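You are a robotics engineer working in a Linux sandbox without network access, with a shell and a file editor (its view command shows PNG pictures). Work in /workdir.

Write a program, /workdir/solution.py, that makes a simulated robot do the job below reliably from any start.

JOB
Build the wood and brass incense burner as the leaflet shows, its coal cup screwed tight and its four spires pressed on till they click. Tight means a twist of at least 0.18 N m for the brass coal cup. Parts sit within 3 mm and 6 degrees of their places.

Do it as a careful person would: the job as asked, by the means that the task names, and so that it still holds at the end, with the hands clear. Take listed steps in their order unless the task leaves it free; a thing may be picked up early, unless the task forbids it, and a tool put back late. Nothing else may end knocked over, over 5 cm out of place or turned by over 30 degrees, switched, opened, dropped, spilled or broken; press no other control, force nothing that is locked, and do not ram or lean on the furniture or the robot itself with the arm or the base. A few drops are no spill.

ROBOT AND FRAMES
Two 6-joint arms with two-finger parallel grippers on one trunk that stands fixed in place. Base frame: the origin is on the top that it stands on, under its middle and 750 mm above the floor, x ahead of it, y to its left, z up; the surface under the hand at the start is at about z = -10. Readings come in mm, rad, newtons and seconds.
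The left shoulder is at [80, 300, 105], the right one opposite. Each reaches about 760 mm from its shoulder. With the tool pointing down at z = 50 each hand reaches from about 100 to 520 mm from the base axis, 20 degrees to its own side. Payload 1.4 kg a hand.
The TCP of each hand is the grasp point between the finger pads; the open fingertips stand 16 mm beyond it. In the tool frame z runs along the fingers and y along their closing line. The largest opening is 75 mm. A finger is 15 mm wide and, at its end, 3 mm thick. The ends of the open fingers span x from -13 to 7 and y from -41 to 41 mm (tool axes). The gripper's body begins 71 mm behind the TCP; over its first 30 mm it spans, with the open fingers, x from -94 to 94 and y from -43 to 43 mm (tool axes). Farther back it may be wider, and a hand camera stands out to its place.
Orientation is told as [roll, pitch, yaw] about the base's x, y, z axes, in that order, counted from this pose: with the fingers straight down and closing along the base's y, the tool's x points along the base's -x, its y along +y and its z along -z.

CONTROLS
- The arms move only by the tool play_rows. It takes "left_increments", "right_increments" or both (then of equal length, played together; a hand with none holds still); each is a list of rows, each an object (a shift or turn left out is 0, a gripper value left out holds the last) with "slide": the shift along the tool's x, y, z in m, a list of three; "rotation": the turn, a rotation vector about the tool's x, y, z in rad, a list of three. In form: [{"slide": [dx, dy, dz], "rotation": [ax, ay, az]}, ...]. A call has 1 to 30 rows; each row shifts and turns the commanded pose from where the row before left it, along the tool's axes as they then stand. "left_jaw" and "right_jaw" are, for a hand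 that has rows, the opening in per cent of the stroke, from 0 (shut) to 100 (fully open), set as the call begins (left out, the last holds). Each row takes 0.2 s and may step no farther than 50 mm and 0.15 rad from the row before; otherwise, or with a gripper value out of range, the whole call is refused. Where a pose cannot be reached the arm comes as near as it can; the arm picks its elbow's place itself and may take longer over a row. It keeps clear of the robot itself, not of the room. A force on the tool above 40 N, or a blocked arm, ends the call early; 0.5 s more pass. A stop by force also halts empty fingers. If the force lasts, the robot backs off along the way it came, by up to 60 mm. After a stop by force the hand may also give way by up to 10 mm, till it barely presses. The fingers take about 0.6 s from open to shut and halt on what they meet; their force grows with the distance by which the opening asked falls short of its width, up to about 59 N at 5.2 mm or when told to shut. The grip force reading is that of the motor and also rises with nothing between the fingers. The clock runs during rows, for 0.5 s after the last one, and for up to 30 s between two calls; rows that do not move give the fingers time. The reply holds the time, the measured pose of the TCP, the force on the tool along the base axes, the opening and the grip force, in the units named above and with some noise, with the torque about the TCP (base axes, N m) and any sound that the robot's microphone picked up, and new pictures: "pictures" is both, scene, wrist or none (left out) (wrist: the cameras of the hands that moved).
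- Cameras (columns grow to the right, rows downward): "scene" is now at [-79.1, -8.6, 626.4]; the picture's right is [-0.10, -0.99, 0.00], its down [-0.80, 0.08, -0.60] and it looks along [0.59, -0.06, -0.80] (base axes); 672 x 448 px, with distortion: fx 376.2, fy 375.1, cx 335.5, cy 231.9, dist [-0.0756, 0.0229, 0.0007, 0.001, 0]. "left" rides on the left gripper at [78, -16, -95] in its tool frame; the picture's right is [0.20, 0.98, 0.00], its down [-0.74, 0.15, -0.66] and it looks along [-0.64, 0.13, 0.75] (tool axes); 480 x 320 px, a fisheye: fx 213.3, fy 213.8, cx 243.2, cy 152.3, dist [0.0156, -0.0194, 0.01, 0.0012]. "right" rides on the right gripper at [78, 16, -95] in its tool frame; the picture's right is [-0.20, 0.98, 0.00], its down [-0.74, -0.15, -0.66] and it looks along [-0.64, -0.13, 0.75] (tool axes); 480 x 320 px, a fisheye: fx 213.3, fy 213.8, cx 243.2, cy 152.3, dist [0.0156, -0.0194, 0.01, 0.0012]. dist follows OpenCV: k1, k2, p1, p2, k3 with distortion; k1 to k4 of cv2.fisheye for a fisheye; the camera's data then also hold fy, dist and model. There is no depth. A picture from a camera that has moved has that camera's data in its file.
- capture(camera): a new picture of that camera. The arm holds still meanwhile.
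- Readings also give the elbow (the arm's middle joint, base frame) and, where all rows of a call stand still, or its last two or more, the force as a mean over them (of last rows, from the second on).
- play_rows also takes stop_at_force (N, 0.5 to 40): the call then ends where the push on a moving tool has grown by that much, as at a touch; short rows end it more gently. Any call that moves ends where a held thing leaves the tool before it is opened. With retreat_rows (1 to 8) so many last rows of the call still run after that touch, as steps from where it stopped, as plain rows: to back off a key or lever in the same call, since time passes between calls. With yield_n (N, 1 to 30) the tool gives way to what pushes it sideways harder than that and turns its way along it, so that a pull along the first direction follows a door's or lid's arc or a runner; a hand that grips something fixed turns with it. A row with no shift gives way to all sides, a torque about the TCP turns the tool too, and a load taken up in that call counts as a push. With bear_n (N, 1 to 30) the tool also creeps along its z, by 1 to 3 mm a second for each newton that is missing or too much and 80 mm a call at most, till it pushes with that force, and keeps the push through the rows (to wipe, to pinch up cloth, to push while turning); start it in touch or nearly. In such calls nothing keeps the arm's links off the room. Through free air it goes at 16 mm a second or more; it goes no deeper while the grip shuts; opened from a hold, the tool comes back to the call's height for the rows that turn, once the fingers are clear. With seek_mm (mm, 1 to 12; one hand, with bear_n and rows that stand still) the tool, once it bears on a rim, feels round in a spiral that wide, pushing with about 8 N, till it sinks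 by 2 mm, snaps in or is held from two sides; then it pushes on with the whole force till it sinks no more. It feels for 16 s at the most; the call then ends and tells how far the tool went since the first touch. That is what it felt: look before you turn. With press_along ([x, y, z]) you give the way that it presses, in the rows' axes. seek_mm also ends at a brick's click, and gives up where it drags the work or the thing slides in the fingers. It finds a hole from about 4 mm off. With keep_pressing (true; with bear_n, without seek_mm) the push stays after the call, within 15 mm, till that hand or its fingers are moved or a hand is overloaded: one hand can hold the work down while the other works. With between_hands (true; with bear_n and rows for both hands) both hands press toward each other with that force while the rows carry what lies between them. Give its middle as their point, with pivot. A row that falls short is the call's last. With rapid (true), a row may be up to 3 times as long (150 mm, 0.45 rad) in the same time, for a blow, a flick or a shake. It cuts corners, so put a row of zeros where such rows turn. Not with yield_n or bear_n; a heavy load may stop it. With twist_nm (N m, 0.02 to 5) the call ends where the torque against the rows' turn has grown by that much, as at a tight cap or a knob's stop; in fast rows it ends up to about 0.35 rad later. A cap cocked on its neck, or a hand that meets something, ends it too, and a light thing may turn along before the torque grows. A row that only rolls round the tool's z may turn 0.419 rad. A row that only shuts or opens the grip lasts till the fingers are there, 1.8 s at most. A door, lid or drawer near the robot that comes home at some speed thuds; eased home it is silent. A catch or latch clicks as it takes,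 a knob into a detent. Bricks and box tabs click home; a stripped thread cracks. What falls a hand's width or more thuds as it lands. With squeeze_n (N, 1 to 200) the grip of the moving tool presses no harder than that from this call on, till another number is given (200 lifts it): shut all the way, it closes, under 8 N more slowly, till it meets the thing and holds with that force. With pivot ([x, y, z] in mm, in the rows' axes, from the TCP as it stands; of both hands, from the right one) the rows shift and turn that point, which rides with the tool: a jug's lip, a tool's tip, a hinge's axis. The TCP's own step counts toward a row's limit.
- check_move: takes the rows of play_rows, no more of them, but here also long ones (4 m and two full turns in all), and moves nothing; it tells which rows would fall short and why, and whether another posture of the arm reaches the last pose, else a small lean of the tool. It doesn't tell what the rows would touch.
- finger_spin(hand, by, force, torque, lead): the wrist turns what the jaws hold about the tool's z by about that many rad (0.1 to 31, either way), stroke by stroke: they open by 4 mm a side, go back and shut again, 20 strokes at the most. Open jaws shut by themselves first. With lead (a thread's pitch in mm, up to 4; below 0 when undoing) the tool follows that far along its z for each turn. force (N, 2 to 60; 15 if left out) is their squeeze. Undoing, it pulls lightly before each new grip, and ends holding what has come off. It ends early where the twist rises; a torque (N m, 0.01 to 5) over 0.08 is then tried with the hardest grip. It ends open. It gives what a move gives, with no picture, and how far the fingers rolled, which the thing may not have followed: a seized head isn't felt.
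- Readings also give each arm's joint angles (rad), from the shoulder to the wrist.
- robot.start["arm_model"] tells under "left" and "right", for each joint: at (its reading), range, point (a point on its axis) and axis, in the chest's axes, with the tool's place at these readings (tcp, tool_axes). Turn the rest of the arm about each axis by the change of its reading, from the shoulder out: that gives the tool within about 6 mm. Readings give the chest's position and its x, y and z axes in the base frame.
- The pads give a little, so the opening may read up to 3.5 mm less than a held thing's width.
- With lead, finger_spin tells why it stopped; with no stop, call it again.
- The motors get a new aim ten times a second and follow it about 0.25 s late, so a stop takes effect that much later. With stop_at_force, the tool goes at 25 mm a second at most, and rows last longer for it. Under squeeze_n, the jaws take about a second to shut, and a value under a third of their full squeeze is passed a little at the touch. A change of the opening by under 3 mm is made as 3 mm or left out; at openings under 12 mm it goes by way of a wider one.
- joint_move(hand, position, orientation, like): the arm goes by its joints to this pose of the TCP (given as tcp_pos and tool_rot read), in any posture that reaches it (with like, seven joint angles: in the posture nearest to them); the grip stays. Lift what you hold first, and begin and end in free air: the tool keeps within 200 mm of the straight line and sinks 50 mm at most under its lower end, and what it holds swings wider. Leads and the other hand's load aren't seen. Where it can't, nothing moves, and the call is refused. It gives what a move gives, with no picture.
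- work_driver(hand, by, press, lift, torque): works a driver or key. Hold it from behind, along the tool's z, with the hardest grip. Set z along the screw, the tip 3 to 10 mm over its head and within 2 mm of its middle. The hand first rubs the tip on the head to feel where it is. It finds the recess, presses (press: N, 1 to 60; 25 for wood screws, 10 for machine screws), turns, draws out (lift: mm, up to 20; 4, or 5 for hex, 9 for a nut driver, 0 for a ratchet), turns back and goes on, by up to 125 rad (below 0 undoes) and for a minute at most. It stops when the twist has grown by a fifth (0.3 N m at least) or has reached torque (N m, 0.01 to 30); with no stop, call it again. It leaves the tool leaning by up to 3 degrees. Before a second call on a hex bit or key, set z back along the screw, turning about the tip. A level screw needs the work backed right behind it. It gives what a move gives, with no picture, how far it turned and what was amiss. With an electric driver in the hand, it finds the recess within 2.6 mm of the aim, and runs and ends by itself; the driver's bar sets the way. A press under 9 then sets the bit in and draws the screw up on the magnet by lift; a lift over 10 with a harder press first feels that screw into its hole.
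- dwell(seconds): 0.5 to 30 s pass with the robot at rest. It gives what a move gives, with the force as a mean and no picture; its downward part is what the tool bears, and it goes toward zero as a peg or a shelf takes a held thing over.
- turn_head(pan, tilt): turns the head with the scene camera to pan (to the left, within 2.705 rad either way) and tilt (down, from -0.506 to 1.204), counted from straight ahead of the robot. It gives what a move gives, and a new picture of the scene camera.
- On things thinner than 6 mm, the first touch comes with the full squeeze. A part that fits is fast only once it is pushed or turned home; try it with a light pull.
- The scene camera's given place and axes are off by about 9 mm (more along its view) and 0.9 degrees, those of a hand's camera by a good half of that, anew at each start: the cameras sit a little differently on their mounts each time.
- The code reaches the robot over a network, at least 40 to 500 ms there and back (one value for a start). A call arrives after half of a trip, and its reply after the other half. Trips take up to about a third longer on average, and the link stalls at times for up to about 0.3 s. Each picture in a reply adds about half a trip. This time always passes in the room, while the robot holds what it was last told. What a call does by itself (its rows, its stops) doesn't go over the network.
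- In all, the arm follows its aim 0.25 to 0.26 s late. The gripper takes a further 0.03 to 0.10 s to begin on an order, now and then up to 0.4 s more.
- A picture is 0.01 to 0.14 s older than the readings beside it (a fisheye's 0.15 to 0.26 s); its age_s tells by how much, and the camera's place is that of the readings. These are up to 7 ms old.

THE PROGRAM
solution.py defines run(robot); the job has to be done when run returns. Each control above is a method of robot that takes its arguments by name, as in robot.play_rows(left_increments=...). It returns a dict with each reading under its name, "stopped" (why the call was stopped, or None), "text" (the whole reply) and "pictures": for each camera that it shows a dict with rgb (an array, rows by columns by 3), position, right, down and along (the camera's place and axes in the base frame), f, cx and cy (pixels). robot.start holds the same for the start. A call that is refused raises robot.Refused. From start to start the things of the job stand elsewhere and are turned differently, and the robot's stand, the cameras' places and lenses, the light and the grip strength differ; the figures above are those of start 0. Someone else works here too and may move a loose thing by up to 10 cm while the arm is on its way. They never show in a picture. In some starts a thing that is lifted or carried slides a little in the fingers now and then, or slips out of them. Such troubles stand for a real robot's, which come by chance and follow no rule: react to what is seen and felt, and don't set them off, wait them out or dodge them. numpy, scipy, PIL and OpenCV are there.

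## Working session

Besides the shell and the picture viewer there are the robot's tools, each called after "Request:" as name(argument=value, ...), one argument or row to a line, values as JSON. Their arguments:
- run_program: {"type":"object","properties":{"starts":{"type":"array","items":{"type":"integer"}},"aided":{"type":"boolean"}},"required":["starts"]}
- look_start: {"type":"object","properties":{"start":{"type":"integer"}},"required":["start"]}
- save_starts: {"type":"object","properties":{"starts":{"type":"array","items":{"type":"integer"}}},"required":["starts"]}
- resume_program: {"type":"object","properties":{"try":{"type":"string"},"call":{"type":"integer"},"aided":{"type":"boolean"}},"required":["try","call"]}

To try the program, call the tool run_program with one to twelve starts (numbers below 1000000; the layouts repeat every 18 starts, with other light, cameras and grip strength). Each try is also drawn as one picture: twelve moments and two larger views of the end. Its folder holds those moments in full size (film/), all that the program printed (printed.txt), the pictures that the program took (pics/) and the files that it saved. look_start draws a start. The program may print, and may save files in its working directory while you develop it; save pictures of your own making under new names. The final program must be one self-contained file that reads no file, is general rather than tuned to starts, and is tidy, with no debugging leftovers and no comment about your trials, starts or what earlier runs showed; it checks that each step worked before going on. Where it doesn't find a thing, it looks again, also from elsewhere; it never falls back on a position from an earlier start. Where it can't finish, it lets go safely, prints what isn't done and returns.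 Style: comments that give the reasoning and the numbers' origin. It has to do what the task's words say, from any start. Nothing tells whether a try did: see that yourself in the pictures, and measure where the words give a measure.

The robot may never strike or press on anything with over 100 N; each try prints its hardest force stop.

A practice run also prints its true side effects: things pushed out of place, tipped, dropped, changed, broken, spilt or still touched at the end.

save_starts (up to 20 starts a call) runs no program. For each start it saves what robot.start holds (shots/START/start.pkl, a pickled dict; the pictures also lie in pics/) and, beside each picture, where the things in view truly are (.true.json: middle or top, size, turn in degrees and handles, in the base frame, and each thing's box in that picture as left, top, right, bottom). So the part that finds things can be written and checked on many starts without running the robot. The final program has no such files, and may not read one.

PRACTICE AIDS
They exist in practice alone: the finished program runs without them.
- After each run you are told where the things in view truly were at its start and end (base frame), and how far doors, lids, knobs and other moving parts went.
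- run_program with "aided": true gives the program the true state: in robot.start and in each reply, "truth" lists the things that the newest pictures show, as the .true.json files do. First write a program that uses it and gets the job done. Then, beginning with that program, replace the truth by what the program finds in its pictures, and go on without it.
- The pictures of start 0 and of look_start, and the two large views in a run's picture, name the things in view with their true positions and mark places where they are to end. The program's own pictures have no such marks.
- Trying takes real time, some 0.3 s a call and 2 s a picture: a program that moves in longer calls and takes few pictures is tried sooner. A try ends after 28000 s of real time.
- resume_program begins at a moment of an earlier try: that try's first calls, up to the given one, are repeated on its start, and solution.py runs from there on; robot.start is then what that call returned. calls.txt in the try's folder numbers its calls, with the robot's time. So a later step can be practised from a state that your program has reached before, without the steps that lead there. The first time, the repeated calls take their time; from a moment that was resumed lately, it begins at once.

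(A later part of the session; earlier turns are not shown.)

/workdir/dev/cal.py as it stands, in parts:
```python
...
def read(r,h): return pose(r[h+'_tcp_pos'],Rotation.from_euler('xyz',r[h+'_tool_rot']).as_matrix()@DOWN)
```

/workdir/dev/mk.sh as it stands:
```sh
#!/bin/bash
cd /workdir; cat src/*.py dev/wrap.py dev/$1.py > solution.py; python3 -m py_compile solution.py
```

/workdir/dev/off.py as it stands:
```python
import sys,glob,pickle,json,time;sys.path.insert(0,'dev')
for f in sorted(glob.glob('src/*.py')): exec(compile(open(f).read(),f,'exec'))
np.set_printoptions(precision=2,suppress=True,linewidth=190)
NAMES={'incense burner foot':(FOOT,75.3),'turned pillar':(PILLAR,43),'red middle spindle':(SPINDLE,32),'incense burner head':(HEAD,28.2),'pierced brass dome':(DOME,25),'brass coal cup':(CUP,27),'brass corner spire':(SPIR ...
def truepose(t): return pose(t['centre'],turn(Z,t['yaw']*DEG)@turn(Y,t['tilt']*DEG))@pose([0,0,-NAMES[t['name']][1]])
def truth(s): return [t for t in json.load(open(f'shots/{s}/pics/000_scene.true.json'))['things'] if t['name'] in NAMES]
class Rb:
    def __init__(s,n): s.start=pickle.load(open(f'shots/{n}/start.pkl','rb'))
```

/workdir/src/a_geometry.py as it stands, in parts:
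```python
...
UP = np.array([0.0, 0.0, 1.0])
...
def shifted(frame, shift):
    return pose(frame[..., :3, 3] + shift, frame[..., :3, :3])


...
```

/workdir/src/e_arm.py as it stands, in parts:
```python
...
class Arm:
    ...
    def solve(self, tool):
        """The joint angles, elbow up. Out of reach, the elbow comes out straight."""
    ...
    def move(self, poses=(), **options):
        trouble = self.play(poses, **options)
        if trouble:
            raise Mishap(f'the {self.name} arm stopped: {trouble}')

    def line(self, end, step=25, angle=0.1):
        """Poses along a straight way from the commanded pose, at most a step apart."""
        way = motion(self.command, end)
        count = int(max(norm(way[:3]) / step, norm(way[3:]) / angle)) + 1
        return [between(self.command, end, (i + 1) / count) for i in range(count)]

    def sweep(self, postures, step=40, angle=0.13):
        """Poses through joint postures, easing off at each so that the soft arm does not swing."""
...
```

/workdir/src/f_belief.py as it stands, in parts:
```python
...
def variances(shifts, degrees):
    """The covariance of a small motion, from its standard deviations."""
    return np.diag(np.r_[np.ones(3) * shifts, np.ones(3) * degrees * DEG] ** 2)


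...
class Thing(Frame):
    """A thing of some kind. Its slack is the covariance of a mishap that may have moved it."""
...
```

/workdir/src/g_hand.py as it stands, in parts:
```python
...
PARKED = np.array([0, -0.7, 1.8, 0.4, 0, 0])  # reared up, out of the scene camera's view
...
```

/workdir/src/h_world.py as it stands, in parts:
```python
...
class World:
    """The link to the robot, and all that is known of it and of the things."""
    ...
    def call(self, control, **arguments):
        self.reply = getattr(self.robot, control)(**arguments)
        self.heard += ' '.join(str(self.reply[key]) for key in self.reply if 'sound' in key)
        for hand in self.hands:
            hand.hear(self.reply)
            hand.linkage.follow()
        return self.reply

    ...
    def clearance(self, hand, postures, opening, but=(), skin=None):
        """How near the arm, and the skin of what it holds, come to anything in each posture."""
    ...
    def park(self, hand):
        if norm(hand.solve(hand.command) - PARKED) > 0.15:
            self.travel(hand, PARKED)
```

View /workdir/v/a.png

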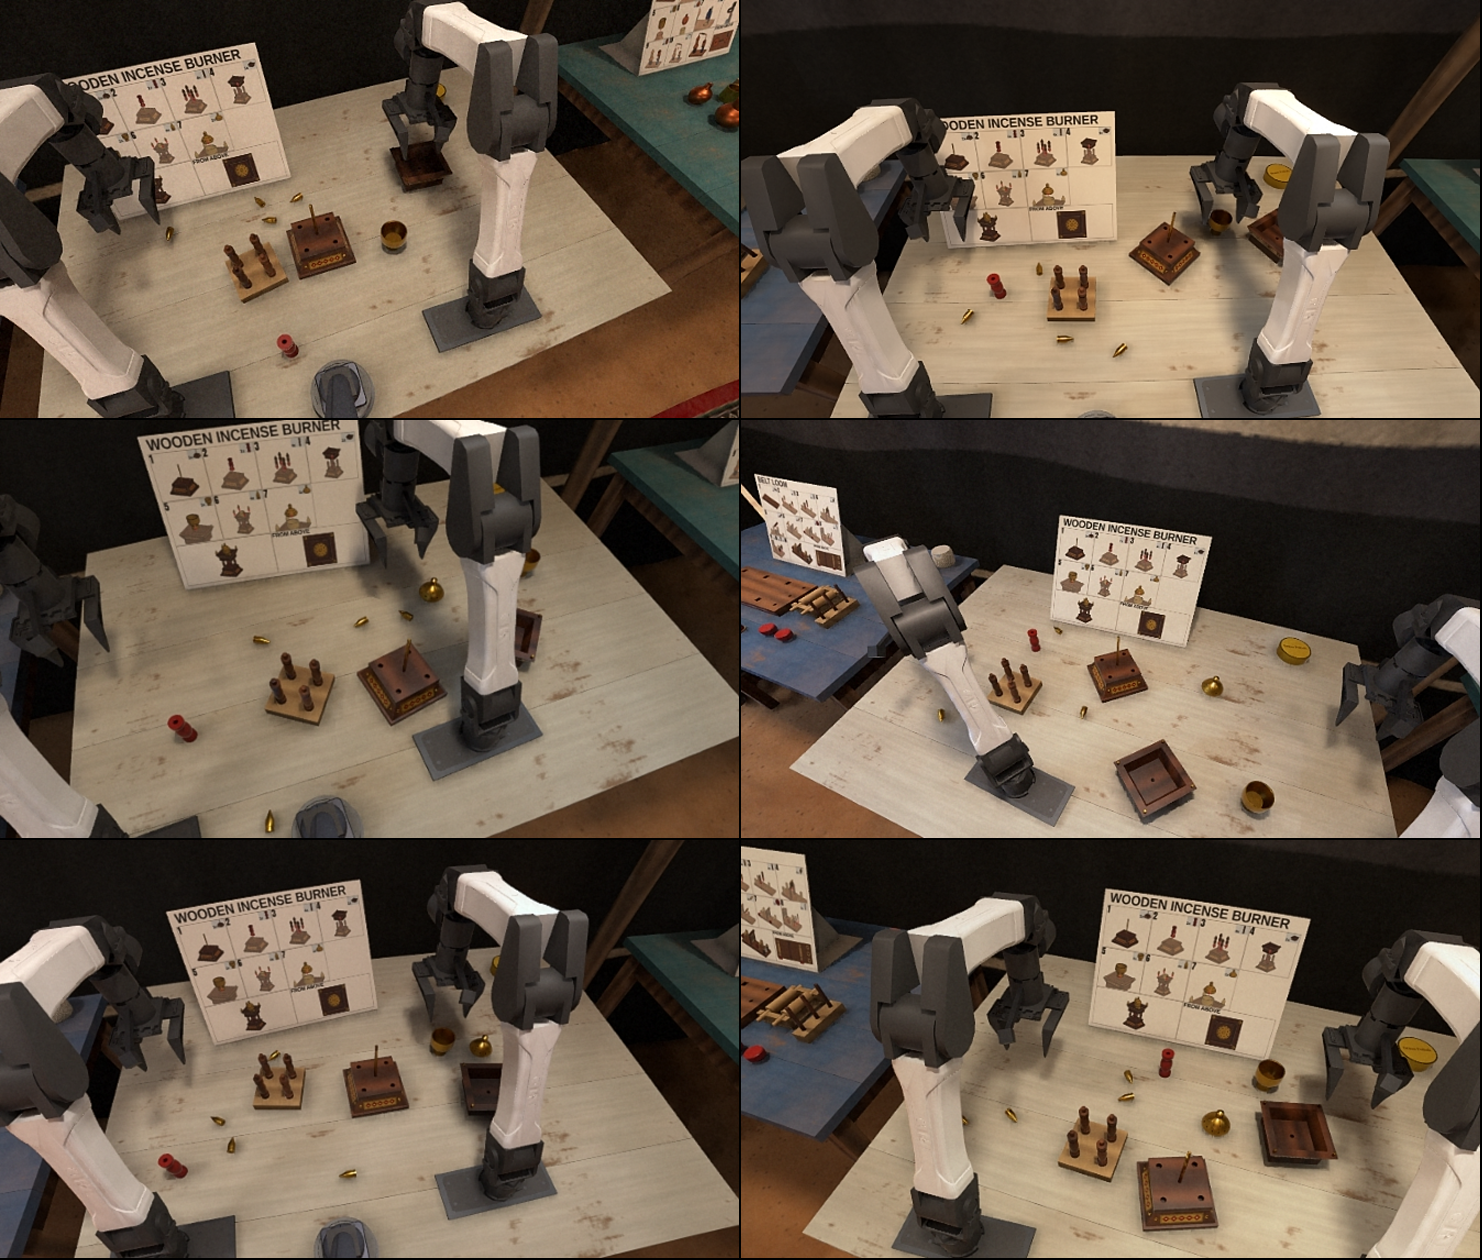

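```bash
cd /workdir && cat > dev/m5.py <<'EOF'
def main(w):
    for h in w.hands:
        h.move(h.line(shifted(h.command,80*UP)));w.park(h)
    for pan in (0.7,-0.7,0): w.call('turn_head',pan=pan,tilt=0.95)
EOF
dev/mk.sh m5
```

```text
(no output)
```

Request:
run_program(
  starts=[18,19,20,23,24,25,27,28,29,30,33,35],
  aided=true,
)

```text
start 18: the program ran to its end; ended at 1 s after 1 calls; force stops 0; side effects: none; picture: runs/024_start18/film.png
truly, at the start (base frame, mm): incense burner foot middle [413.0, -102.0, 67.0], turned -170.0 degrees; turned pillar middle [277.0, 87.0, 44.0], turned -111.0 degrees; turned pillar middle [258.0, 39.0, 44.0], turned -111.0 degrees; turned pillar middle [229.0, 106.0, 44.0], turned -111.0 degrees; turned pillar middle [210.0, 58.0, 44.0], turned -111.0 degrees; red middle spindle middle [366.0, 84.0, 24.0], turned -139.0 degrees; incense burner head middle [461.0, -376.0, 20.0], turned 179.0 degrees; pierced brass dome middle [296.0, -210.0, 17.0], turned -116.0 degrees; brass coal cup middle [469.0, -571.0, 19.0], turned -158.0 degrees; brass corner spire middle [430.0, 195.0, -1.0], turned 36.0 degrees; brass corner spire middle [381.0, 141.0, -1.0], turned -1.0 degrees; brass corner spire middle [352.0, 25.0, -1.0], turned 36.0 degrees; brass corner spire middle [261.0, -52.0, -1.0], turned -51.0 degrees; pillar holder middle [244.0, 73.0, 2.0], turned -111.0 degrees; leaflet middle [639.0, -33.0, 125.0], turned -94.0 degrees; tin of brass polish middle [703.0, -534.0, 6.0], turned -75.0 degrees
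truly, at the end (base frame, mm): incense burner foot middle [413.0, -102.0, 67.0], turned -170.0 degrees; turned pillar middle [277.0, 87.0, 44.0], turned -111.0 degrees; turned pillar middle [258.0, 39.0, 44.0], turned -111.0 degrees; turned pillar middle [229.0, 106.0, 44.0], turned -111.0 degrees; turned pillar middle [210.0, 58.0, 44.0], turned -111.0 degrees; red middle spindle middle [366.0, 84.0, 24.0], turned -139.0 degrees; incense burner head middle [461.0, -376.0, 20.0], turned 179.0 degrees; pierced brass dome middle [296.0, -210.0, 17.0], turned -116.0 degrees; brass coal cup middle [469.0, -571.0, 19.0], turned -158.0 degrees; brass corner spire middle [430.0, 195.0, -1.0], turned 36.0 degrees; brass corner spire middle [381.0, 141.0, -1.0], turned -1.0 degrees; brass corner spire middle [352.0, 25.0, -1.0], turned 36.0 degrees; brass corner spire middle [261.0, -52.0, -1.0], turned -51.0 degrees; pillar holder middle [244.0, 73.0, 2.0], turned -111.0 degrees; leaflet middle [639.0, -33.0, 125.0], turned -94.0 degrees; tin of brass polish middle [703.0, -534.0, 6.0], turned -75.0 degrees
Mishap('the left arm stopped: row 2 (row 2: joint 4 at its end (1 is at the shoulder); short by 16.0 mm and 0.0 rad)')

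start 19: the program ran to its end; ended at 1 s after 1 calls; force stops 0; side effects: none; picture: runs/024_start19/film.png
truly, at the start (base frame, mm): incense burner foot middle [307.0, -35.0, 67.0], turned 91.0 degrees; turned pillar middle [306.0, 137.0, 43.0], turned -78.0 degrees; turned pillar middle [317.0, 86.0, 43.0], turned -78.0 degrees; turned pillar middle [255.0, 126.0, 43.0], turned -78.0 degrees; turned pillar middle [266.0, 75.0, 43.0], turned -78.0 degrees; red middle spindle middle [104.0, 71.0, 23.0], turned 111.0 degrees; incense burner head middle [442.0, -320.0, 19.0], turned -3.0 degrees; pierced brass dome middle [493.0, -525.0, 16.0], turned -141.0 degrees; brass coal cup middle [266.0, -187.0, 18.0], turned -79.0 degrees; brass corner spire middle [454.0, -11.0, -1.0], turned 112.0 degrees; brass corner spire middle [445.0, 286.0, -1.0], turned 168.0 degrees; brass corner spire middle [412.0, 60.0, -1.0], turned 70.0 degrees; brass corner spire middle [476.0, 75.0, -1.0], turned 28.0 degrees; leaflet middle [625.0, 195.0, 124.0], turned -90.0 degrees; pillar holder middle [286.0, 106.0, 1.0], turned -78.0 degrees; tin of brass polish middle [723.0, -473.0, 5.0], turned -75.0 degrees
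truly, at the end (base frame, mm): incense burner foot middle [307.0, -35.0, 67.0], turned 91.0 degrees; turned pillar middle [306.0, 137.0, 43.0], turned -78.0 degrees; turned pillar middle [317.0, 86.0, 43.0], turned -78.0 degrees; turned pillar middle [255.0, 126.0, 43.0], turned -78.0 degrees; turned pillar middle [266.0, 75.0, 43.0], turned -78.0 degrees; red middle spindle middle [104.0, 71.0, 23.0], turned 111.0 degrees; incense burner head middle [442.0, -320.0, 19.0], turned -3.0 degrees; pierced brass dome middle [493.0, -525.0, 16.0], turned -141.0 degrees; brass coal cup middle [266.0, -187.0, 18.0], turned -79.0 degrees; brass corner spire middle [454.0, -11.0, -1.0], turned 112.0 degrees; brass corner spire middle [445.0, 286.0, -1.0], turned 168.0 degrees; brass corner spire middle [412.0, 60.0, -1.0], turned 70.0 degrees; brass corner spire middle [476.0, 75.0, -1.0], turned 28.0 degrees; leaflet middle [625.0, 195.0, 124.0], turned -90.0 degrees; pillar holder middle [286.0, 106.0, 1.0], turned -78.0 degrees; tin of brass polish middle [723.0, -473.0, 5.0], turned -75.0 degrees
Mishap('the left arm stopped: row 2 (row 2: joint 4 at its end (1 is at the shoulder); short by 5.0 mm and 0.0 rad)')

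start 20: the program ran to its end; ended at 1 s after 1 calls; force stops 0; side effects: none; picture: runs/024_start20/film.png
truly, at the start (base frame, mm): incense burner foot middle [428.0, -143.0, 73.0], turned 141.0 degrees; turned pillar middle [362.0, 153.0, 50.0], turned -120.0 degrees; turned pillar middle [336.0, 108.0, 50.0], turned -120.0 degrees; turned pillar middle [317.0, 179.0, 50.0], turned -120.0 degrees; turned pillar middle [291.0, 134.0, 50.0], turned -120.0 degrees; red middle spindle middle [429.0, 222.0, 30.0], turned 26.0 degrees; incense burner head middle [223.0, -119.0, 26.0], turned -140.0 degrees; pierced brass dome middle [355.0, -340.0, 23.0], turned 133.0 degrees; brass coal cup middle [496.0, -365.0, 25.0], turned 179.0 degrees; brass corner spire middle [116.0, 221.0, 5.0], turned -45.0 degrees; brass corner spire middle [182.0, 229.0, 5.0], turned -96.0 degrees; brass corner spire middle [309.0, 40.0, 5.0], turned 145.0 degrees; brass corner spire middle [207.0, 99.0, 5.0], turned 38.0 degrees; pillar holder middle [327.0, 144.0, 8.0], turned -120.0 degrees; leaflet middle [599.0, 186.0, 130.0], turned -90.0 degrees; tin of brass polish middle [705.0, -492.0, 12.0], turned -77.0 degrees
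truly, at the end (base frame, mm): incense burner foot middle [428.0, -143.0, 73.0], turned 141.0 degrees; turned pillar middle [362.0, 153.0, 50.0], turned -120.0 degrees; turned pillar middle [336.0, 108.0, 50.0], turned -120.0 degrees; turned pillar middle [317.0, 179.0, 50.0], turned -120.0 degrees; turned pillar middle [291.0, 134.0, 50.0], turned -120.0 degrees; red middle spindle middle [429.0, 222.0, 30.0], turned 26.0 degrees; incense burner head middle [223.0, -119.0, 26.0], turned -140.0 degrees; pierced brass dome middle [355.0, -340.0, 23.0], turned 133.0 degrees; brass coal cup middle [496.0, -365.0, 25.0], turned 179.0 degrees; brass corner spire middle [116.0, 221.0, 5.0], turned -45.0 degrees; brass corner spire middle [182.0, 229.0, 5.0], turned -96.0 degrees; brass corner spire middle [309.0, 40.0, 5.0], turned 145.0 degrees; brass corner spire middle [207.0, 99.0, 5.0], turned 38.0 degrees; pillar holder middle [327.0, 144.0, 8.0], turned -120.0 degrees; leaflet middle [599.0, 186.0, 130.0], turned -90.0 degrees; tin of brass polish middle [705.0, -492.0, 12.0], turned -77.0 degrees
Mishap('the left arm stopped: row 3 (row 3: joint 4 at its end (1 is at the shoulder); short by 23.0 mm and 0.0 rad)')

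start 23: the program ran to its end; ended at 1 s after 1 calls; force stops 0; side effects: none; picture: runs/024_start23/film.png
truly, at the start (base frame, mm): incense burner foot middle [258.0, -16.0, 73.0], turned -129.0 degrees; turned pillar middle [176.0, 188.0, 50.0], turned -66.0 degrees; turned pillar middle [197.0, 140.0, 50.0], turned -66.0 degrees; turned pillar middle [128.0, 166.0, 50.0], turned -66.0 degrees; turned pillar middle [149.0, 119.0, 50.0], turned -66.0 degrees; red middle spindle middle [201.0, 333.0, 30.0], turned 23.0 degrees; incense burner head middle [295.0, -239.0, 26.0], turned 13.0 degrees; pierced brass dome middle [456.0, -235.0, 23.0], turned 36.0 degrees; brass coal cup middle [131.0, -207.0, 25.0], turned 21.0 degrees; brass corner spire middle [484.0, 114.0, 5.0], turned -160.0 degrees; brass corner spire middle [433.0, 121.0, 5.0], turned 14.0 degrees; brass corner spire middle [456.0, 264.0, 5.0], turned -47.0 degrees; leaflet middle [629.0, 157.0, 130.0], turned -91.0 degrees; pillar holder middle [162.0, 153.0, 8.0], turned -66.0 degrees; tin of brass polish middle [663.0, -396.0, 12.0], turned -77.0 degrees
truly, at the end (base frame, mm): incense burner foot middle [258.0, -16.0, 73.0], turned -129.0 degrees; turned pillar middle [176.0, 188.0, 50.0], turned -66.0 degrees; turned pillar middle [197.0, 140.0, 50.0], turned -66.0 degrees; turned pillar middle [128.0, 166.0, 50.0], turned -66.0 degrees; turned pillar middle [149.0, 119.0, 50.0], turned -66.0 degrees; red middle spindle middle [201.0, 333.0, 30.0], turned 23.0 degrees; incense burner head middle [295.0, -239.0, 26.0], turned 13.0 degrees; pierced brass dome middle [456.0, -235.0, 23.0], turned 36.0 degrees; brass coal cup middle [131.0, -207.0, 25.0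], turned 21.0 degrees; brass corner spire middle [484.0, 114.0, 5.0], turned -160.0 degrees; brass corner spire middle [433.0, 121.0, 5.0], turned 14.0 degrees; brass corner spire middle [456.0, 264.0, 5.0], turned -47.0 degrees; leaflet middle [629.0, 157.0, 130.0], turned -91.0 degrees; tin of brass polish middle [663.0, -396.0, 12.0], turned -77.0 degrees; pillar holder middle [162.0, 153.0, 8.0], turned -66.0 degrees
Mishap('the left arm stopped: row 2 (row 2: joint 4 at its end (1 is at the shoulder); short by 17.0 mm and 0.0 rad)')

start 24: the program ran to its end; ended at 1 s after 1 calls; force stops 0; side effects: none; picture: runs/024_start24/film.png
truly, at the start (base frame, mm): incense burner foot middle [202.0, -214.0, 68.0], turned 9.0 degrees; turned pillar middle [285.0, -26.0, 45.0], turned -126.0 degrees; turned pillar middle [255.0, -68.0, 45.0], turned -126.0 degrees; turned pillar middle [243.0, 5.0, 45.0], turned -126.0 degrees; turned pillar middle [213.0, -37.0, 45.0], turned -126.0 degrees; red middle spindle middle [244.0, 178.0, 25.0], turned 57.0 degrees; incense burner head middle [219.0, -447.0, 21.0], turned 48.0 degrees; pierced brass dome middle [388.0, -369.0, 18.0], turned 91.0 degrees; brass coal cup middle [378.0, -598.0, 20.0], turned -150.0 degrees; brass corner spire middle [395.0, 8.0, 1.0], turned -96.0 degrees; brass corner spire middle [351.0, -289.0, 1.0], turned 31.0 degrees; brass corner spire middle [365.0, -193.0, 1.0], turned 103.0 degrees; brass corner spire middle [52.0, 80.0, 1.0], turned -15.0 degrees; pillar holder middle [249.0, -31.0, 3.0], turned -126.0 degrees; leaflet middle [654.0, -87.0, 126.0], turned -100.0 degrees; black cake of wool middle [665.0, 624.0, 23.0], turned -93.0 degrees
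truly, at the end (base frame, mm): incense burner foot middle [202.0, -214.0, 68.0], turned 9.0 degrees; turned pillar middle [285.0, -26.0, 45.0], turned -126.0 degrees; turned pillar middle [255.0, -68.0, 45.0], turned -126.0 degrees; turned pillar middle [243.0, 5.0, 45.0], turned -126.0 degrees; turned pillar middle [213.0, -37.0, 45.0], turned -126.0 degrees; red middle spindle middle [244.0, 178.0, 25.0], turned 57.0 degrees; incense burner head middle [219.0, -447.0, 21.0], turned 48.0 degrees; pierced brass dome middle [388.0, -369.0, 18.0], turned 91.0 degrees; brass coal cup middle [378.0, -598.0, 20.0], turned -150.0 degrees; brass corner spire middle [395.0, 8.0, 1.0], turned -96.0 degrees; brass corner spire middle [351.0, -289.0, 1.0], turned 31.0 degrees; brass corner spire middle [365.0, -193.0, 1.0], turned 103.0 degrees; brass corner spire middle [52.0, 80.0, 1.0], turned -15.0 degrees; pillar holder middle [249.0, -31.0, 3.0], turned -126.0 degrees; leaflet middle [654.0, -87.0, 126.0], turned -100.0 degrees; black cake of wool middle [665.0, 624.0, 23.0], turned -93.0 degrees
Mishap('the left arm stopped: row 3 (row 3: joint 4 at its end (1 is at the shoulder); short by 22.0 mm and 0.0 rad)')

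start 25: the program ran to its end; ended at 1 s after 1 calls; force stops 0; side effects: none; picture: runs/024_start25/film.png
truly, at the start (base frame, mm): incense burner foot middle [309.0, -425.0, 75.0], turned -23.0 degrees; turned pillar middle [241.0, 85.0, 52.0], turned -63.0 degrees; turned pillar middle [264.0, 38.0, 52.0], turned -63.0 degrees; turned pillar middle [195.0, 61.0, 52.0], turned -63.0 degrees; turned pillar middle [218.0, 15.0, 52.0], turned -63.0 degrees; red middle spindle middle [154.0, -85.0, 31.0], turned -151.0 degrees; incense burner head middle [304.0, -158.0, 28.0], turned 137.0 degrees; pierced brass dome middle [48.0, -482.0, 25.0], turned -51.0 degrees; brass coal cup middle [135.0, -183.0, 27.0], turned 142.0 degrees; brass corner spire middle [400.0, 98.0, 7.0], turned 31.0 degrees; brass corner spire middle [60.0, -108.0, 7.0], turned -82.0 degrees; brass corner spire middle [345.0, 90.0, 7.0], turned 77.0 degrees; brass corner spire middle [71.0, 46.0, 7.0], turned -79.0 degrees; leaflet middle [569.0, -118.0, 132.0], turned -92.0 degrees; pillar holder middle [229.0, 50.0, 10.0], turned -63.0 degrees; tin of brass polish middle [563.0, -580.0, 14.0], turned -78.0 degrees
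truly, at the end (base frame, mm): incense burner foot middle [309.0, -425.0, 75.0], turned -23.0 degrees; turned pillar middle [241.0, 85.0, 52.0], turned -63.0 degrees; turned pillar middle [264.0, 38.0, 52.0], turned -63.0 degrees; turned pillar middle [195.0, 61.0, 52.0], turned -63.0 degrees; turned pillar middle [218.0, 15.0, 52.0], turned -63.0 degrees; red middle spindle middle [154.0, -85.0, 31.0], turned -151.0 degrees; incense burner head middle [304.0, -158.0, 28.0], turned 137.0 degrees; pierced brass dome middle [48.0, -482.0, 25.0], turned -51.0 degrees; brass coal cup middle [135.0, -183.0, 27.0], turned 142.0 degrees; brass corner spire middle [400.0, 98.0, 7.0], turned 31.0 degrees; brass corner spire middle [60.0, -108.0, 7.0], turned -82.0 degrees; brass corner spire middle [345.0, 90.0, 7.0], turned 77.0 degrees; brass corner spire middle [71.0, 46.0, 7.0], turned -79.0 degrees; leaflet middle [569.0, -118.0, 132.0], turned -92.0 degrees; pillar holder middle [229.0, 50.0, 10.0], turned -63.0 degrees; tin of brass polish middle [563.0, -580.0, 14.0], turned -78.0 degrees
Mishap('the left arm stopped: row 3 (row 3: joint 4 at its end (1 is at the shoulder); short by 18.0 mm and 0.0 rad)')

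start 27: the program ran to its end; ended at 2 s after 1 calls; force stops 0; side effects: none; picture: runs/024_start27/film.png
truly, at the start (base frame, mm): incense burner foot middle [376.0, 10.0, 68.0], turned -66.0 degrees; turned pillar middle [117.0, 88.0, 45.0], turned -40.0 degrees; turned pillar middle [157.0, 55.0, 45.0], turned -40.0 degrees; turned pillar middle [84.0, 48.0, 45.0], turned -40.0 degrees; turned pillar middle [124.0, 15.0, 45.0], turned -40.0 degrees; red middle spindle middle [176.0, 314.0, 25.0], turned -116.0 degrees; incense burner head middle [548.0, -158.0, 21.0], turned 101.0 degrees; pierced brass dome middle [325.0, -165.0, 18.0], turned -109.0 degrees; brass coal cup middle [323.0, -345.0, 20.0], turned 158.0 degrees; brass corner spire middle [270.0, 82.0, 0.0], turned -108.0 degrees; brass corner spire middle [259.0, 211.0, 0.0], turned -43.0 degrees; brass corner spire middle [242.0, -94.0, 0.0], turned 175.0 degrees; brass corner spire middle [199.0, -17.0, 0.0], turned -164.0 degrees; leaflet middle [480.0, 261.0, 125.0], turned -43.0 degrees; pillar holder middle [121.0, 51.0, 3.0], turned -40.0 degrees
truly, at the end (base frame, mm): incense burner foot middle [376.0, 10.0, 68.0], turned -66.0 degrees; turned pillar middle [117.0, 88.0, 45.0], turned -40.0 degrees; turned pillar middle [157.0, 55.0, 45.0], turned -40.0 degrees; turned pillar middle [84.0, 48.0, 45.0], turned -40.0 degrees; turned pillar middle [124.0, 15.0, 45.0], turned -40.0 degrees; red middle spindle middle [176.0, 314.0, 25.0], turned -116.0 degrees; incense burner head middle [548.0, -158.0, 21.0], turned 101.0 degrees; pierced brass dome middle [325.0, -165.0, 18.0], turned -109.0 degrees; brass coal cup middle [323.0, -345.0, 20.0],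 turned 158.0 degrees; brass corner spire middle [270.0, 82.0, 0.0], turned -108.0 degrees; brass corner spire middle [259.0, 211.0, 0.0], turned -43.0 degrees; brass corner spire middle [242.0, -94.0, 0.0], turned 175.0 degrees; brass corner spire middle [199.0, -17.0, 0.0], turned -164.0 degrees; leaflet middle [480.0, 261.0, 125.0], turned -43.0 degrees; pillar holder middle [121.0, 51.0, 3.0], turned -40.0 degrees
Mishap('the left arm stopped: row 4 (row 4: joint 4 at its end (1 is at the shoulder); short by 17.0 mm and 0.0 rad)')

start 28: the program ran to its end; ended at 2 s after 1 calls; force stops 0; side effects: none; picture: runs/024_start28/film.png
truly, at the start (base frame, mm): incense burner foot middle [402.0, 228.0, 73.0], turned 135.0 degrees; turned pillar middle [273.0, 467.0, 50.0], turned -87.0 degrees; turned pillar middle [276.0, 415.0, 50.0], turned -87.0 degrees; turned pillar middle [221.0, 464.0, 50.0], turned -87.0 degrees; turned pillar middle [224.0, 412.0, 50.0], turned -87.0 degrees; red middle spindle middle [407.0, 482.0, 30.0], turned 8.0 degrees; incense burner head middle [174.0, 49.0, 26.0], turned 141.0 degrees; pierced brass dome middle [474.0, -9.0, 23.0], turned -119.0 degrees; brass coal cup middle [216.0, -147.0, 25.0], turned 96.0 degrees; brass corner spire middle [265.0, 256.0, 5.0], turned -171.0 degrees; brass corner spire middle [112.0, 561.0, 5.0], turned -136.0 degrees; brass corner spire middle [495.0, 464.0, 5.0], turned 69.0 degrees; brass corner spire middle [244.0, 647.0, 5.0], turned -1.0 degrees; pillar holder middle [248.0, 440.0, 8.0], turned -87.0 degrees; tin of brass polish middle [698.0, -194.0, 12.0], turned -74.0 degrees
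truly, at the end (base frame, mm): incense burner foot middle [402.0, 228.0, 73.0], turned 135.0 degrees; turned pillar middle [273.0, 467.0, 50.0], turned -87.0 degrees; turned pillar middle [276.0, 415.0, 50.0], turned -87.0 degrees; turned pillar middle [221.0, 464.0, 50.0], turned -87.0 degrees; turned pillar middle [224.0, 412.0, 50.0], turned -87.0 degrees; red middle spindle middle [407.0, 482.0, 30.0], turned 8.0 degrees; incense burner head middle [174.0, 49.0, 26.0], turned 141.0 degrees; pierced brass dome middle [474.0, -9.0, 23.0], turned -119.0 degrees; brass coal cup middle [216.0, -147.0, 25.0], turned 96.0 degrees; brass corner spire middle [265.0, 256.0, 5.0], turned -171.0 degrees; brass corner spire middle [112.0, 561.0, 5.0], turned -136.0 degrees; brass corner spire middle [495.0, 464.0, 5.0], turned 69.0 degrees; brass corner spire middle [244.0, 647.0, 5.0], turned -1.0 degrees; pillar holder middle [248.0, 440.0, 8.0], turned -87.0 degrees; tin of brass polish middle [698.0, -194.0, 12.0], turned -74.0 degrees
Mishap('the left arm stopped: row 3 (row 3: joint 4 at its end (1 is at the shoulder); short by 5.0 mm and 0.0 rad)')

start 29: the program ran to its end; ended at 1 s after 1 calls; force stops 0; side effects: none; picture: runs/024_start29/film.png
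truly, at the start (base frame, mm): incense burner foot middle [330.0, -54.0, 69.0], turned -92.0 degrees; turned pillar middle [411.0, 221.0, 46.0], turned -95.0 degrees; turned pillar middle [407.0, 169.0, 46.0], turned -95.0 degrees; turned pillar middle [360.0, 226.0, 46.0], turned -95.0 degrees; turned pillar middle [355.0, 174.0, 46.0], turned -95.0 degrees; red middle spindle middle [405.0, 72.0, 26.0], turned 114.0 degrees; incense burner head middle [290.0, -259.0, 22.0], turned 165.0 degrees; pierced brass dome middle [424.0, -299.0, 19.0], turned 14.0 degrees; brass coal cup middle [556.0, -406.0, 21.0], turned 88.0 degrees; brass corner spire middle [504.0, 188.0, 1.0], turned 94.0 degrees; brass corner spire middle [133.0, 163.0, 1.0], turned 171.0 degrees; brass corner spire middle [191.0, 4.0, 1.0], turned -21.0 degrees; brass corner spire middle [459.0, 32.0, 1.0], turned 5.0 degrees; pillar holder middle [383.0, 197.0, 4.0], turned -95.0 degrees; tin of brass polish middle [679.0, -486.0, 8.0], turned -79.0 degrees; leaflet middle [685.0, 72.0, 126.0], turned -95.0 degrees
truly, at the end (base frame, mm): incense burner foot middle [330.0, -54.0, 69.0], turned -92.0 degrees; turned pillar middle [411.0, 221.0, 46.0], turned -95.0 degrees; turned pillar middle [407.0, 169.0, 46.0], turned -95.0 degrees; turned pillar middle [360.0, 226.0, 46.0], turned -95.0 degrees; turned pillar middle [355.0, 174.0, 46.0], turned -95.0 degrees; red middle spindle middle [405.0, 72.0, 26.0], turned 114.0 degrees; incense burner head middle [290.0, -259.0, 22.0], turned 165.0 degrees; pierced brass dome middle [424.0, -299.0, 19.0], turned 14.0 degrees; brass coal cup middle [556.0, -406.0, 21.0], turned 88.0 degrees; brass corner spire middle [504.0, 188.0, 1.0], turned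 94.0 degrees; brass corner spire middle [133.0, 163.0, 1.0], turned 171.0 degrees; brass corner spire middle [191.0, 4.0, 1.0], turned -21.0 degrees; brass corner spire middle [459.0, 32.0, 1.0], turned 5.0 degrees; pillar holder middle [383.0, 197.0, 4.0], turned -95.0 degrees; tin of brass polish middle [679.0, -486.0, 8.0], turned -79.0 degrees; leaflet middle [685.0, 72.0, 126.0], turned -95.0 degrees
Mishap('the left arm stopped: row 2 (row 2: joint 4 at its end (1 is at the shoulder); short by 10.0 mm and 0.0 rad)')

start 30: the program ran to its end; ended at 2 s after 1 calls; force stops 0; side effects: none; picture: runs/024_start30/film.png
truly, at the start (base frame, mm): incense burner foot middle [323.0, -90.0, 68.0], turned -40.0 degrees; turned pillar middle [289.0, 120.0, 45.0], turned -75.0 degrees; turned pillar middle [303.0, 70.0, 45.0], turned -75.0 degrees; turned pillar middle [239.0, 107.0, 45.0], turned -75.0 degrees; turned pillar middle [252.0, 57.0, 45.0], turned -75.0 degrees; red middle spindle middle [542.0, 37.0, 25.0], turned 15.0 degrees; incense burner head middle [430.0, -285.0, 21.0], turned 104.0 degrees; pierced brass dome middle [210.0, -510.0, 18.0], turned 173.0 degrees; brass coal cup middle [298.0, -312.0, 20.0], turned -178.0 degrees; brass corner spire middle [198.0, 217.0, 0.0], turned 6.0 degrees; brass corner spire middle [221.0, 273.0, 0.0], turned 111.0 degrees; brass corner spire middle [391.0, 25.0, 0.0], turned 142.0 degrees; brass corner spire middle [454.0, -74.0, 0.0], turned -132.0 degrees; pillar holder middle [271.0, 88.0, 3.0], turned -75.0 degrees; leaflet middle [702.0, -33.0, 126.0], turned -94.0 degrees; tin of brass polish middle [662.0, -574.0, 7.0], turned -82.0 degrees
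truly, at the end (base frame, mm): incense burner foot middle [323.0, -90.0, 68.0], turned -40.0 degrees; turned pillar middle [289.0, 120.0, 45.0], turned -75.0 degrees; turned pillar middle [303.0, 70.0, 45.0], turned -75.0 degrees; turned pillar middle [239.0, 107.0, 45.0], turned -75.0 degrees; turned pillar middle [252.0, 57.0, 45.0], turned -75.0 degrees; red middle spindle middle [542.0, 37.0, 25.0], turned 15.0 degrees; incense burner head middle [430.0, -285.0, 21.0], turned 104.0 degrees; pierced brass dome middle [210.0, -510.0, 18.0], turned 173.0 degrees; brass coal cup middle [298.0, -312.0, 20.0], turned -178.0 degrees; brass corner spire middle [198.0, 217.0, 0.0], turned 6.0 degrees; brass corner spire middle [221.0, 273.0, 0.0], turned 111.0 degrees; brass corner spire middle [391.0, 25.0, 0.0], turned 142.0 degrees; brass corner spire middle [454.0, -74.0, 0.0], turned -132.0 degrees; pillar holder middle [271.0, 88.0, 3.0], turned -75.0 degrees; leaflet middle [702.0, -33.0, 126.0], turned -94.0 degrees; tin of brass polish middle [662.0, -574.0, 7.0], turned -82.0 degrees
Mishap('the left arm stopped: row 3 (row 3: joint 4 at its end (1 is at the shoulder); short by 21.0 mm and 0.0 rad)')

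start 33: the program ran to its end; ended at 1 s after 1 calls; force stops 0; side effects: none; picture: runs/024_start33/film.png
truly, at the start (base frame, mm): incense burner foot middle [340.0, -177.0, 74.0], turned -87.0 degrees; turned pillar middle [128.0, 131.0, 50.0], turned -64.0 degrees; turned pillar middle [151.0, 84.0, 50.0], turned -64.0 degrees; turned pillar middle [82.0, 108.0, 50.0], turned -64.0 degrees; turned pillar middle [104.0, 61.0, 50.0], turned -64.0 degrees; red middle spindle middle [155.0, -13.0, 30.0], turned -138.0 degrees; incense burner head middle [271.0, 38.0, 26.0], turned 173.0 degrees; pierced brass dome middle [275.0, -338.0, 23.0], turned 1.0 degrees; brass coal cup middle [194.0, -160.0, 25.0], turned 91.0 degrees; brass corner spire middle [161.0, 219.0, 6.0], turned 136.0 degrees; brass corner spire middle [214.0, 306.0, 6.0], turned 131.0 degrees; brass corner spire middle [339.0, 188.0, 6.0], turned -35.0 degrees; brass corner spire middle [403.0, 208.0, 6.0], turned 30.0 degrees; leaflet middle [582.0, 152.0, 131.0], turned -94.0 degrees; tin of brass polish middle [616.0, -429.0, 12.0], turned -77.0 degrees; pillar holder middle [116.0, 96.0, 8.0], turned -64.0 degrees
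truly, at the end (base frame, mm): incense burner foot middle [340.0, -177.0, 74.0], turned -87.0 degrees; turned pillar middle [128.0, 131.0, 50.0], turned -64.0 degrees; turned pillar middle [151.0, 84.0, 50.0], turned -64.0 degrees; turned pillar middle [82.0, 108.0, 50.0], turned -64.0 degrees; turned pillar middle [104.0, 61.0, 50.0], turned -64.0 degrees; red middle spindle middle [155.0, -13.0, 30.0], turned -138.0 degrees; incense burner head middle [271.0, 38.0, 26.0], turned 173.0 degrees; pierced brass dome middle [275.0, -338.0, 23.0], turned 1.0 degrees; brass coal cup middle [194.0, -160.0, 25.0], turned 91.0 degrees; brass corner spire middle [161.0, 219.0, 6.0], turned 136.0 degrees; brass corner spire middle [214.0, 306.0, 6.0], turned 131.0 degrees; brass corner spire middle [339.0, 188.0, 6.0], turned -35.0 degrees; brass corner spire middle [403.0, 208.0, 6.0], turned 30.0 degrees; leaflet middle [582.0, 152.0, 131.0], turned -94.0 degrees; tin of brass polish middle [616.0, -429.0, 12.0], turned -77.0 degrees; pillar holder middle [116.0, 96.0, 8.0], turned -64.0 degrees
Mishap('the left arm stopped: row 3 (row 3: joint 4 at its end (1 is at the shoulder); short by 22.0 mm and 0.0 rad)')

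start 35: the program ran to its end; ended at 1 s after 1 calls; force stops 0; side effects: none; picture: runs/024_start35/film.png
truly, at the start (base frame, mm): incense burner foot middle [297.0, -208.0, 73.0], turned -71.0 degrees; turned pillar middle [238.0, 104.0, 50.0], turned -83.0 degrees; turned pillar middle [245.0, 52.0, 50.0], turned -83.0 degrees; turned pillar middle [186.0, 97.0, 50.0], turned -83.0 degrees; turned pillar middle [193.0, 46.0, 50.0], turned -83.0 degrees; red middle spindle middle [454.0, -124.0, 30.0], turned -35.0 degrees; incense burner head middle [382.0, -391.0, 26.0], turned -68.0 degrees; pierced brass dome middle [107.0, -117.0, 23.0], turned 35.0 degrees; brass coal cup middle [155.0, -542.0, 25.0], turned -77.0 degrees; brass corner spire middle [461.0, 73.0, 6.0], turned 91.0 degrees; brass corner spire middle [246.0, -54.0, 6.0], turned -131.0 degrees; brass corner spire middle [151.0, -41.0, 6.0], turned 79.0 degrees; brass corner spire middle [337.0, -73.0, 6.0], turned -13.0 degrees; pillar holder middle [215.0, 75.0, 8.0], turned -83.0 degrees; leaflet middle [600.0, -7.0, 131.0], turned -88.0 degrees; tin of brass polish middle [593.0, -599.0, 12.0], turned -80.0 degrees
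truly, at the end (base frame, mm): incense burner foot middle [297.0, -208.0, 73.0], turned -71.0 degrees; turned pillar middle [238.0, 104.0, 50.0], turned -83.0 degrees; turned pillar middle [245.0, 52.0, 50.0], turned -83.0 degrees; turned pillar middle [186.0, 97.0, 50.0], turned -83.0 degrees; turned pillar middle [193.0, 46.0, 50.0], turned -83.0 degrees; red middle spindle middle [454.0, -124.0, 30.0], turned -35.0 degrees; incense burner head middle [382.0, -391.0, 26.0], turned -68.0 degrees; pierced brass dome middle [107.0, -117.0, 23.0], turned 35.0 degrees; brass coal cup middle [155.0, -542.0, 25.0], turned -77.0 degrees; brass corner spire middle [461.0, 73.0, 6.0], turned 91.0 degrees; brass corner spire middle [246.0, -54.0, 6.0], turned -131.0 degrees; brass corner spire middle [151.0, -41.0, 6.0], turned 79.0 degrees; brass corner spire middle [337.0, -73.0, 6.0], turned -13.0 degrees; pillar holder middle [215.0, 75.0, 8.0], turned -83.0 degrees; leaflet middle [600.0, -7.0, 131.0], turned -88.0 degrees; tin of brass polish middle [593.0, -599.0, 12.0], turned -80.0 degrees
Mishap('the left arm stopped: row 2 (row 2: joint 4 at its end (1 is at the shoulder); short by 8.0 mm and 0.0 rad)')
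```

```bash
cd /workdir && rm -rf runs/024_start{19,20,23,24,25,27,28,29,30,33,35} && cat > dev/m5.py <<'EOF'
def main(w):
    for h in w.hands:
        h.move(h.sweep([h.solve(h.command)+[0,-0.5,0.1,0,0,0]]));w.park(h)
    for pan in (0.75,-0.75,0): w.call('turn_head',pan=pan,tilt=0.95)
EOF
dev/mk.sh m5; cat > /tmp/a.py <<'EOF'
exec(open('dev/off.py').read())
for s in range(18):
    w=World(Rb(s));w.things=[Thing(NAMES[t['name']][0],w.table,shifted(truepose(t),5*UP),variances(1,1)) for t in truth(s)];o=[]
    for h in w.hands:
        a=h.solve(h.command);b=a+[0,-0.5,0.1,0,0,0];P=np.vstack([np.linspace(a,b,10),np.linspace(b,PARKED,20)]);c=w.clearance(h,P,75)
        o+=[h.read[:3,3].round(),int(c[0]),int(c.min())]
    print(s,*o)
EOF
OMP_NUM_THREADS=1 python3 /tmp/a.py
```

```text
0 [398. 296. 124.] 27 8 [ 398. -296.  126.] 27 8
1 [397. 296. 112.] 27 8 [ 398. -296.  119.] 26 8
2 [397. 297. 112.] 27 8 [ 398. -297.  119.] 26 8
3 [395. 297. 114.] 16 8 [ 397. -296.  121.] 27 8
4 [397. 296. 112.] 27 8 [ 399. -296.  119.] 27 8
5 [398. 296. 126.] 27 8 [ 398. -296.  124.] 27 8
6 [399. 296. 112.] 27 8 [ 399. -296.  118.] 27 8
7 [399. 296. 108.] 27 8 [ 398. -297.  119.] 22 8
8 [397. 296. 131.] 27 8 [ 398. -297.  129.] 27 8
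9 [302. 242. 115.] 9 8 [ 398. -296.  118.] 27 8
10 [188. 631. 110.] 30 8 [ 398. -296.  118.] 26 8
11 [392. 296. 114.] 27 8 [ 399. -296.  118.] 26 8
12 [397. 296. 110.] 27 8 [ 398. -296.  116.] 27 8
13 [396. 296. 113.] 27 8 [ 398. -296.  118.] 26 8
14 [397. 296. 127.] 27 8 [ 398. -297.  124.] 27 8
15 [397. 296. 111.] 27 8 [ 398. -296.  119.] 26 8
16 [397. 296. 105.] 27 8 [ 398. -296.  115.] 26 8
17 [396. 296. 117.] 27 8 [ 398. -296.  118.] 26 8
```

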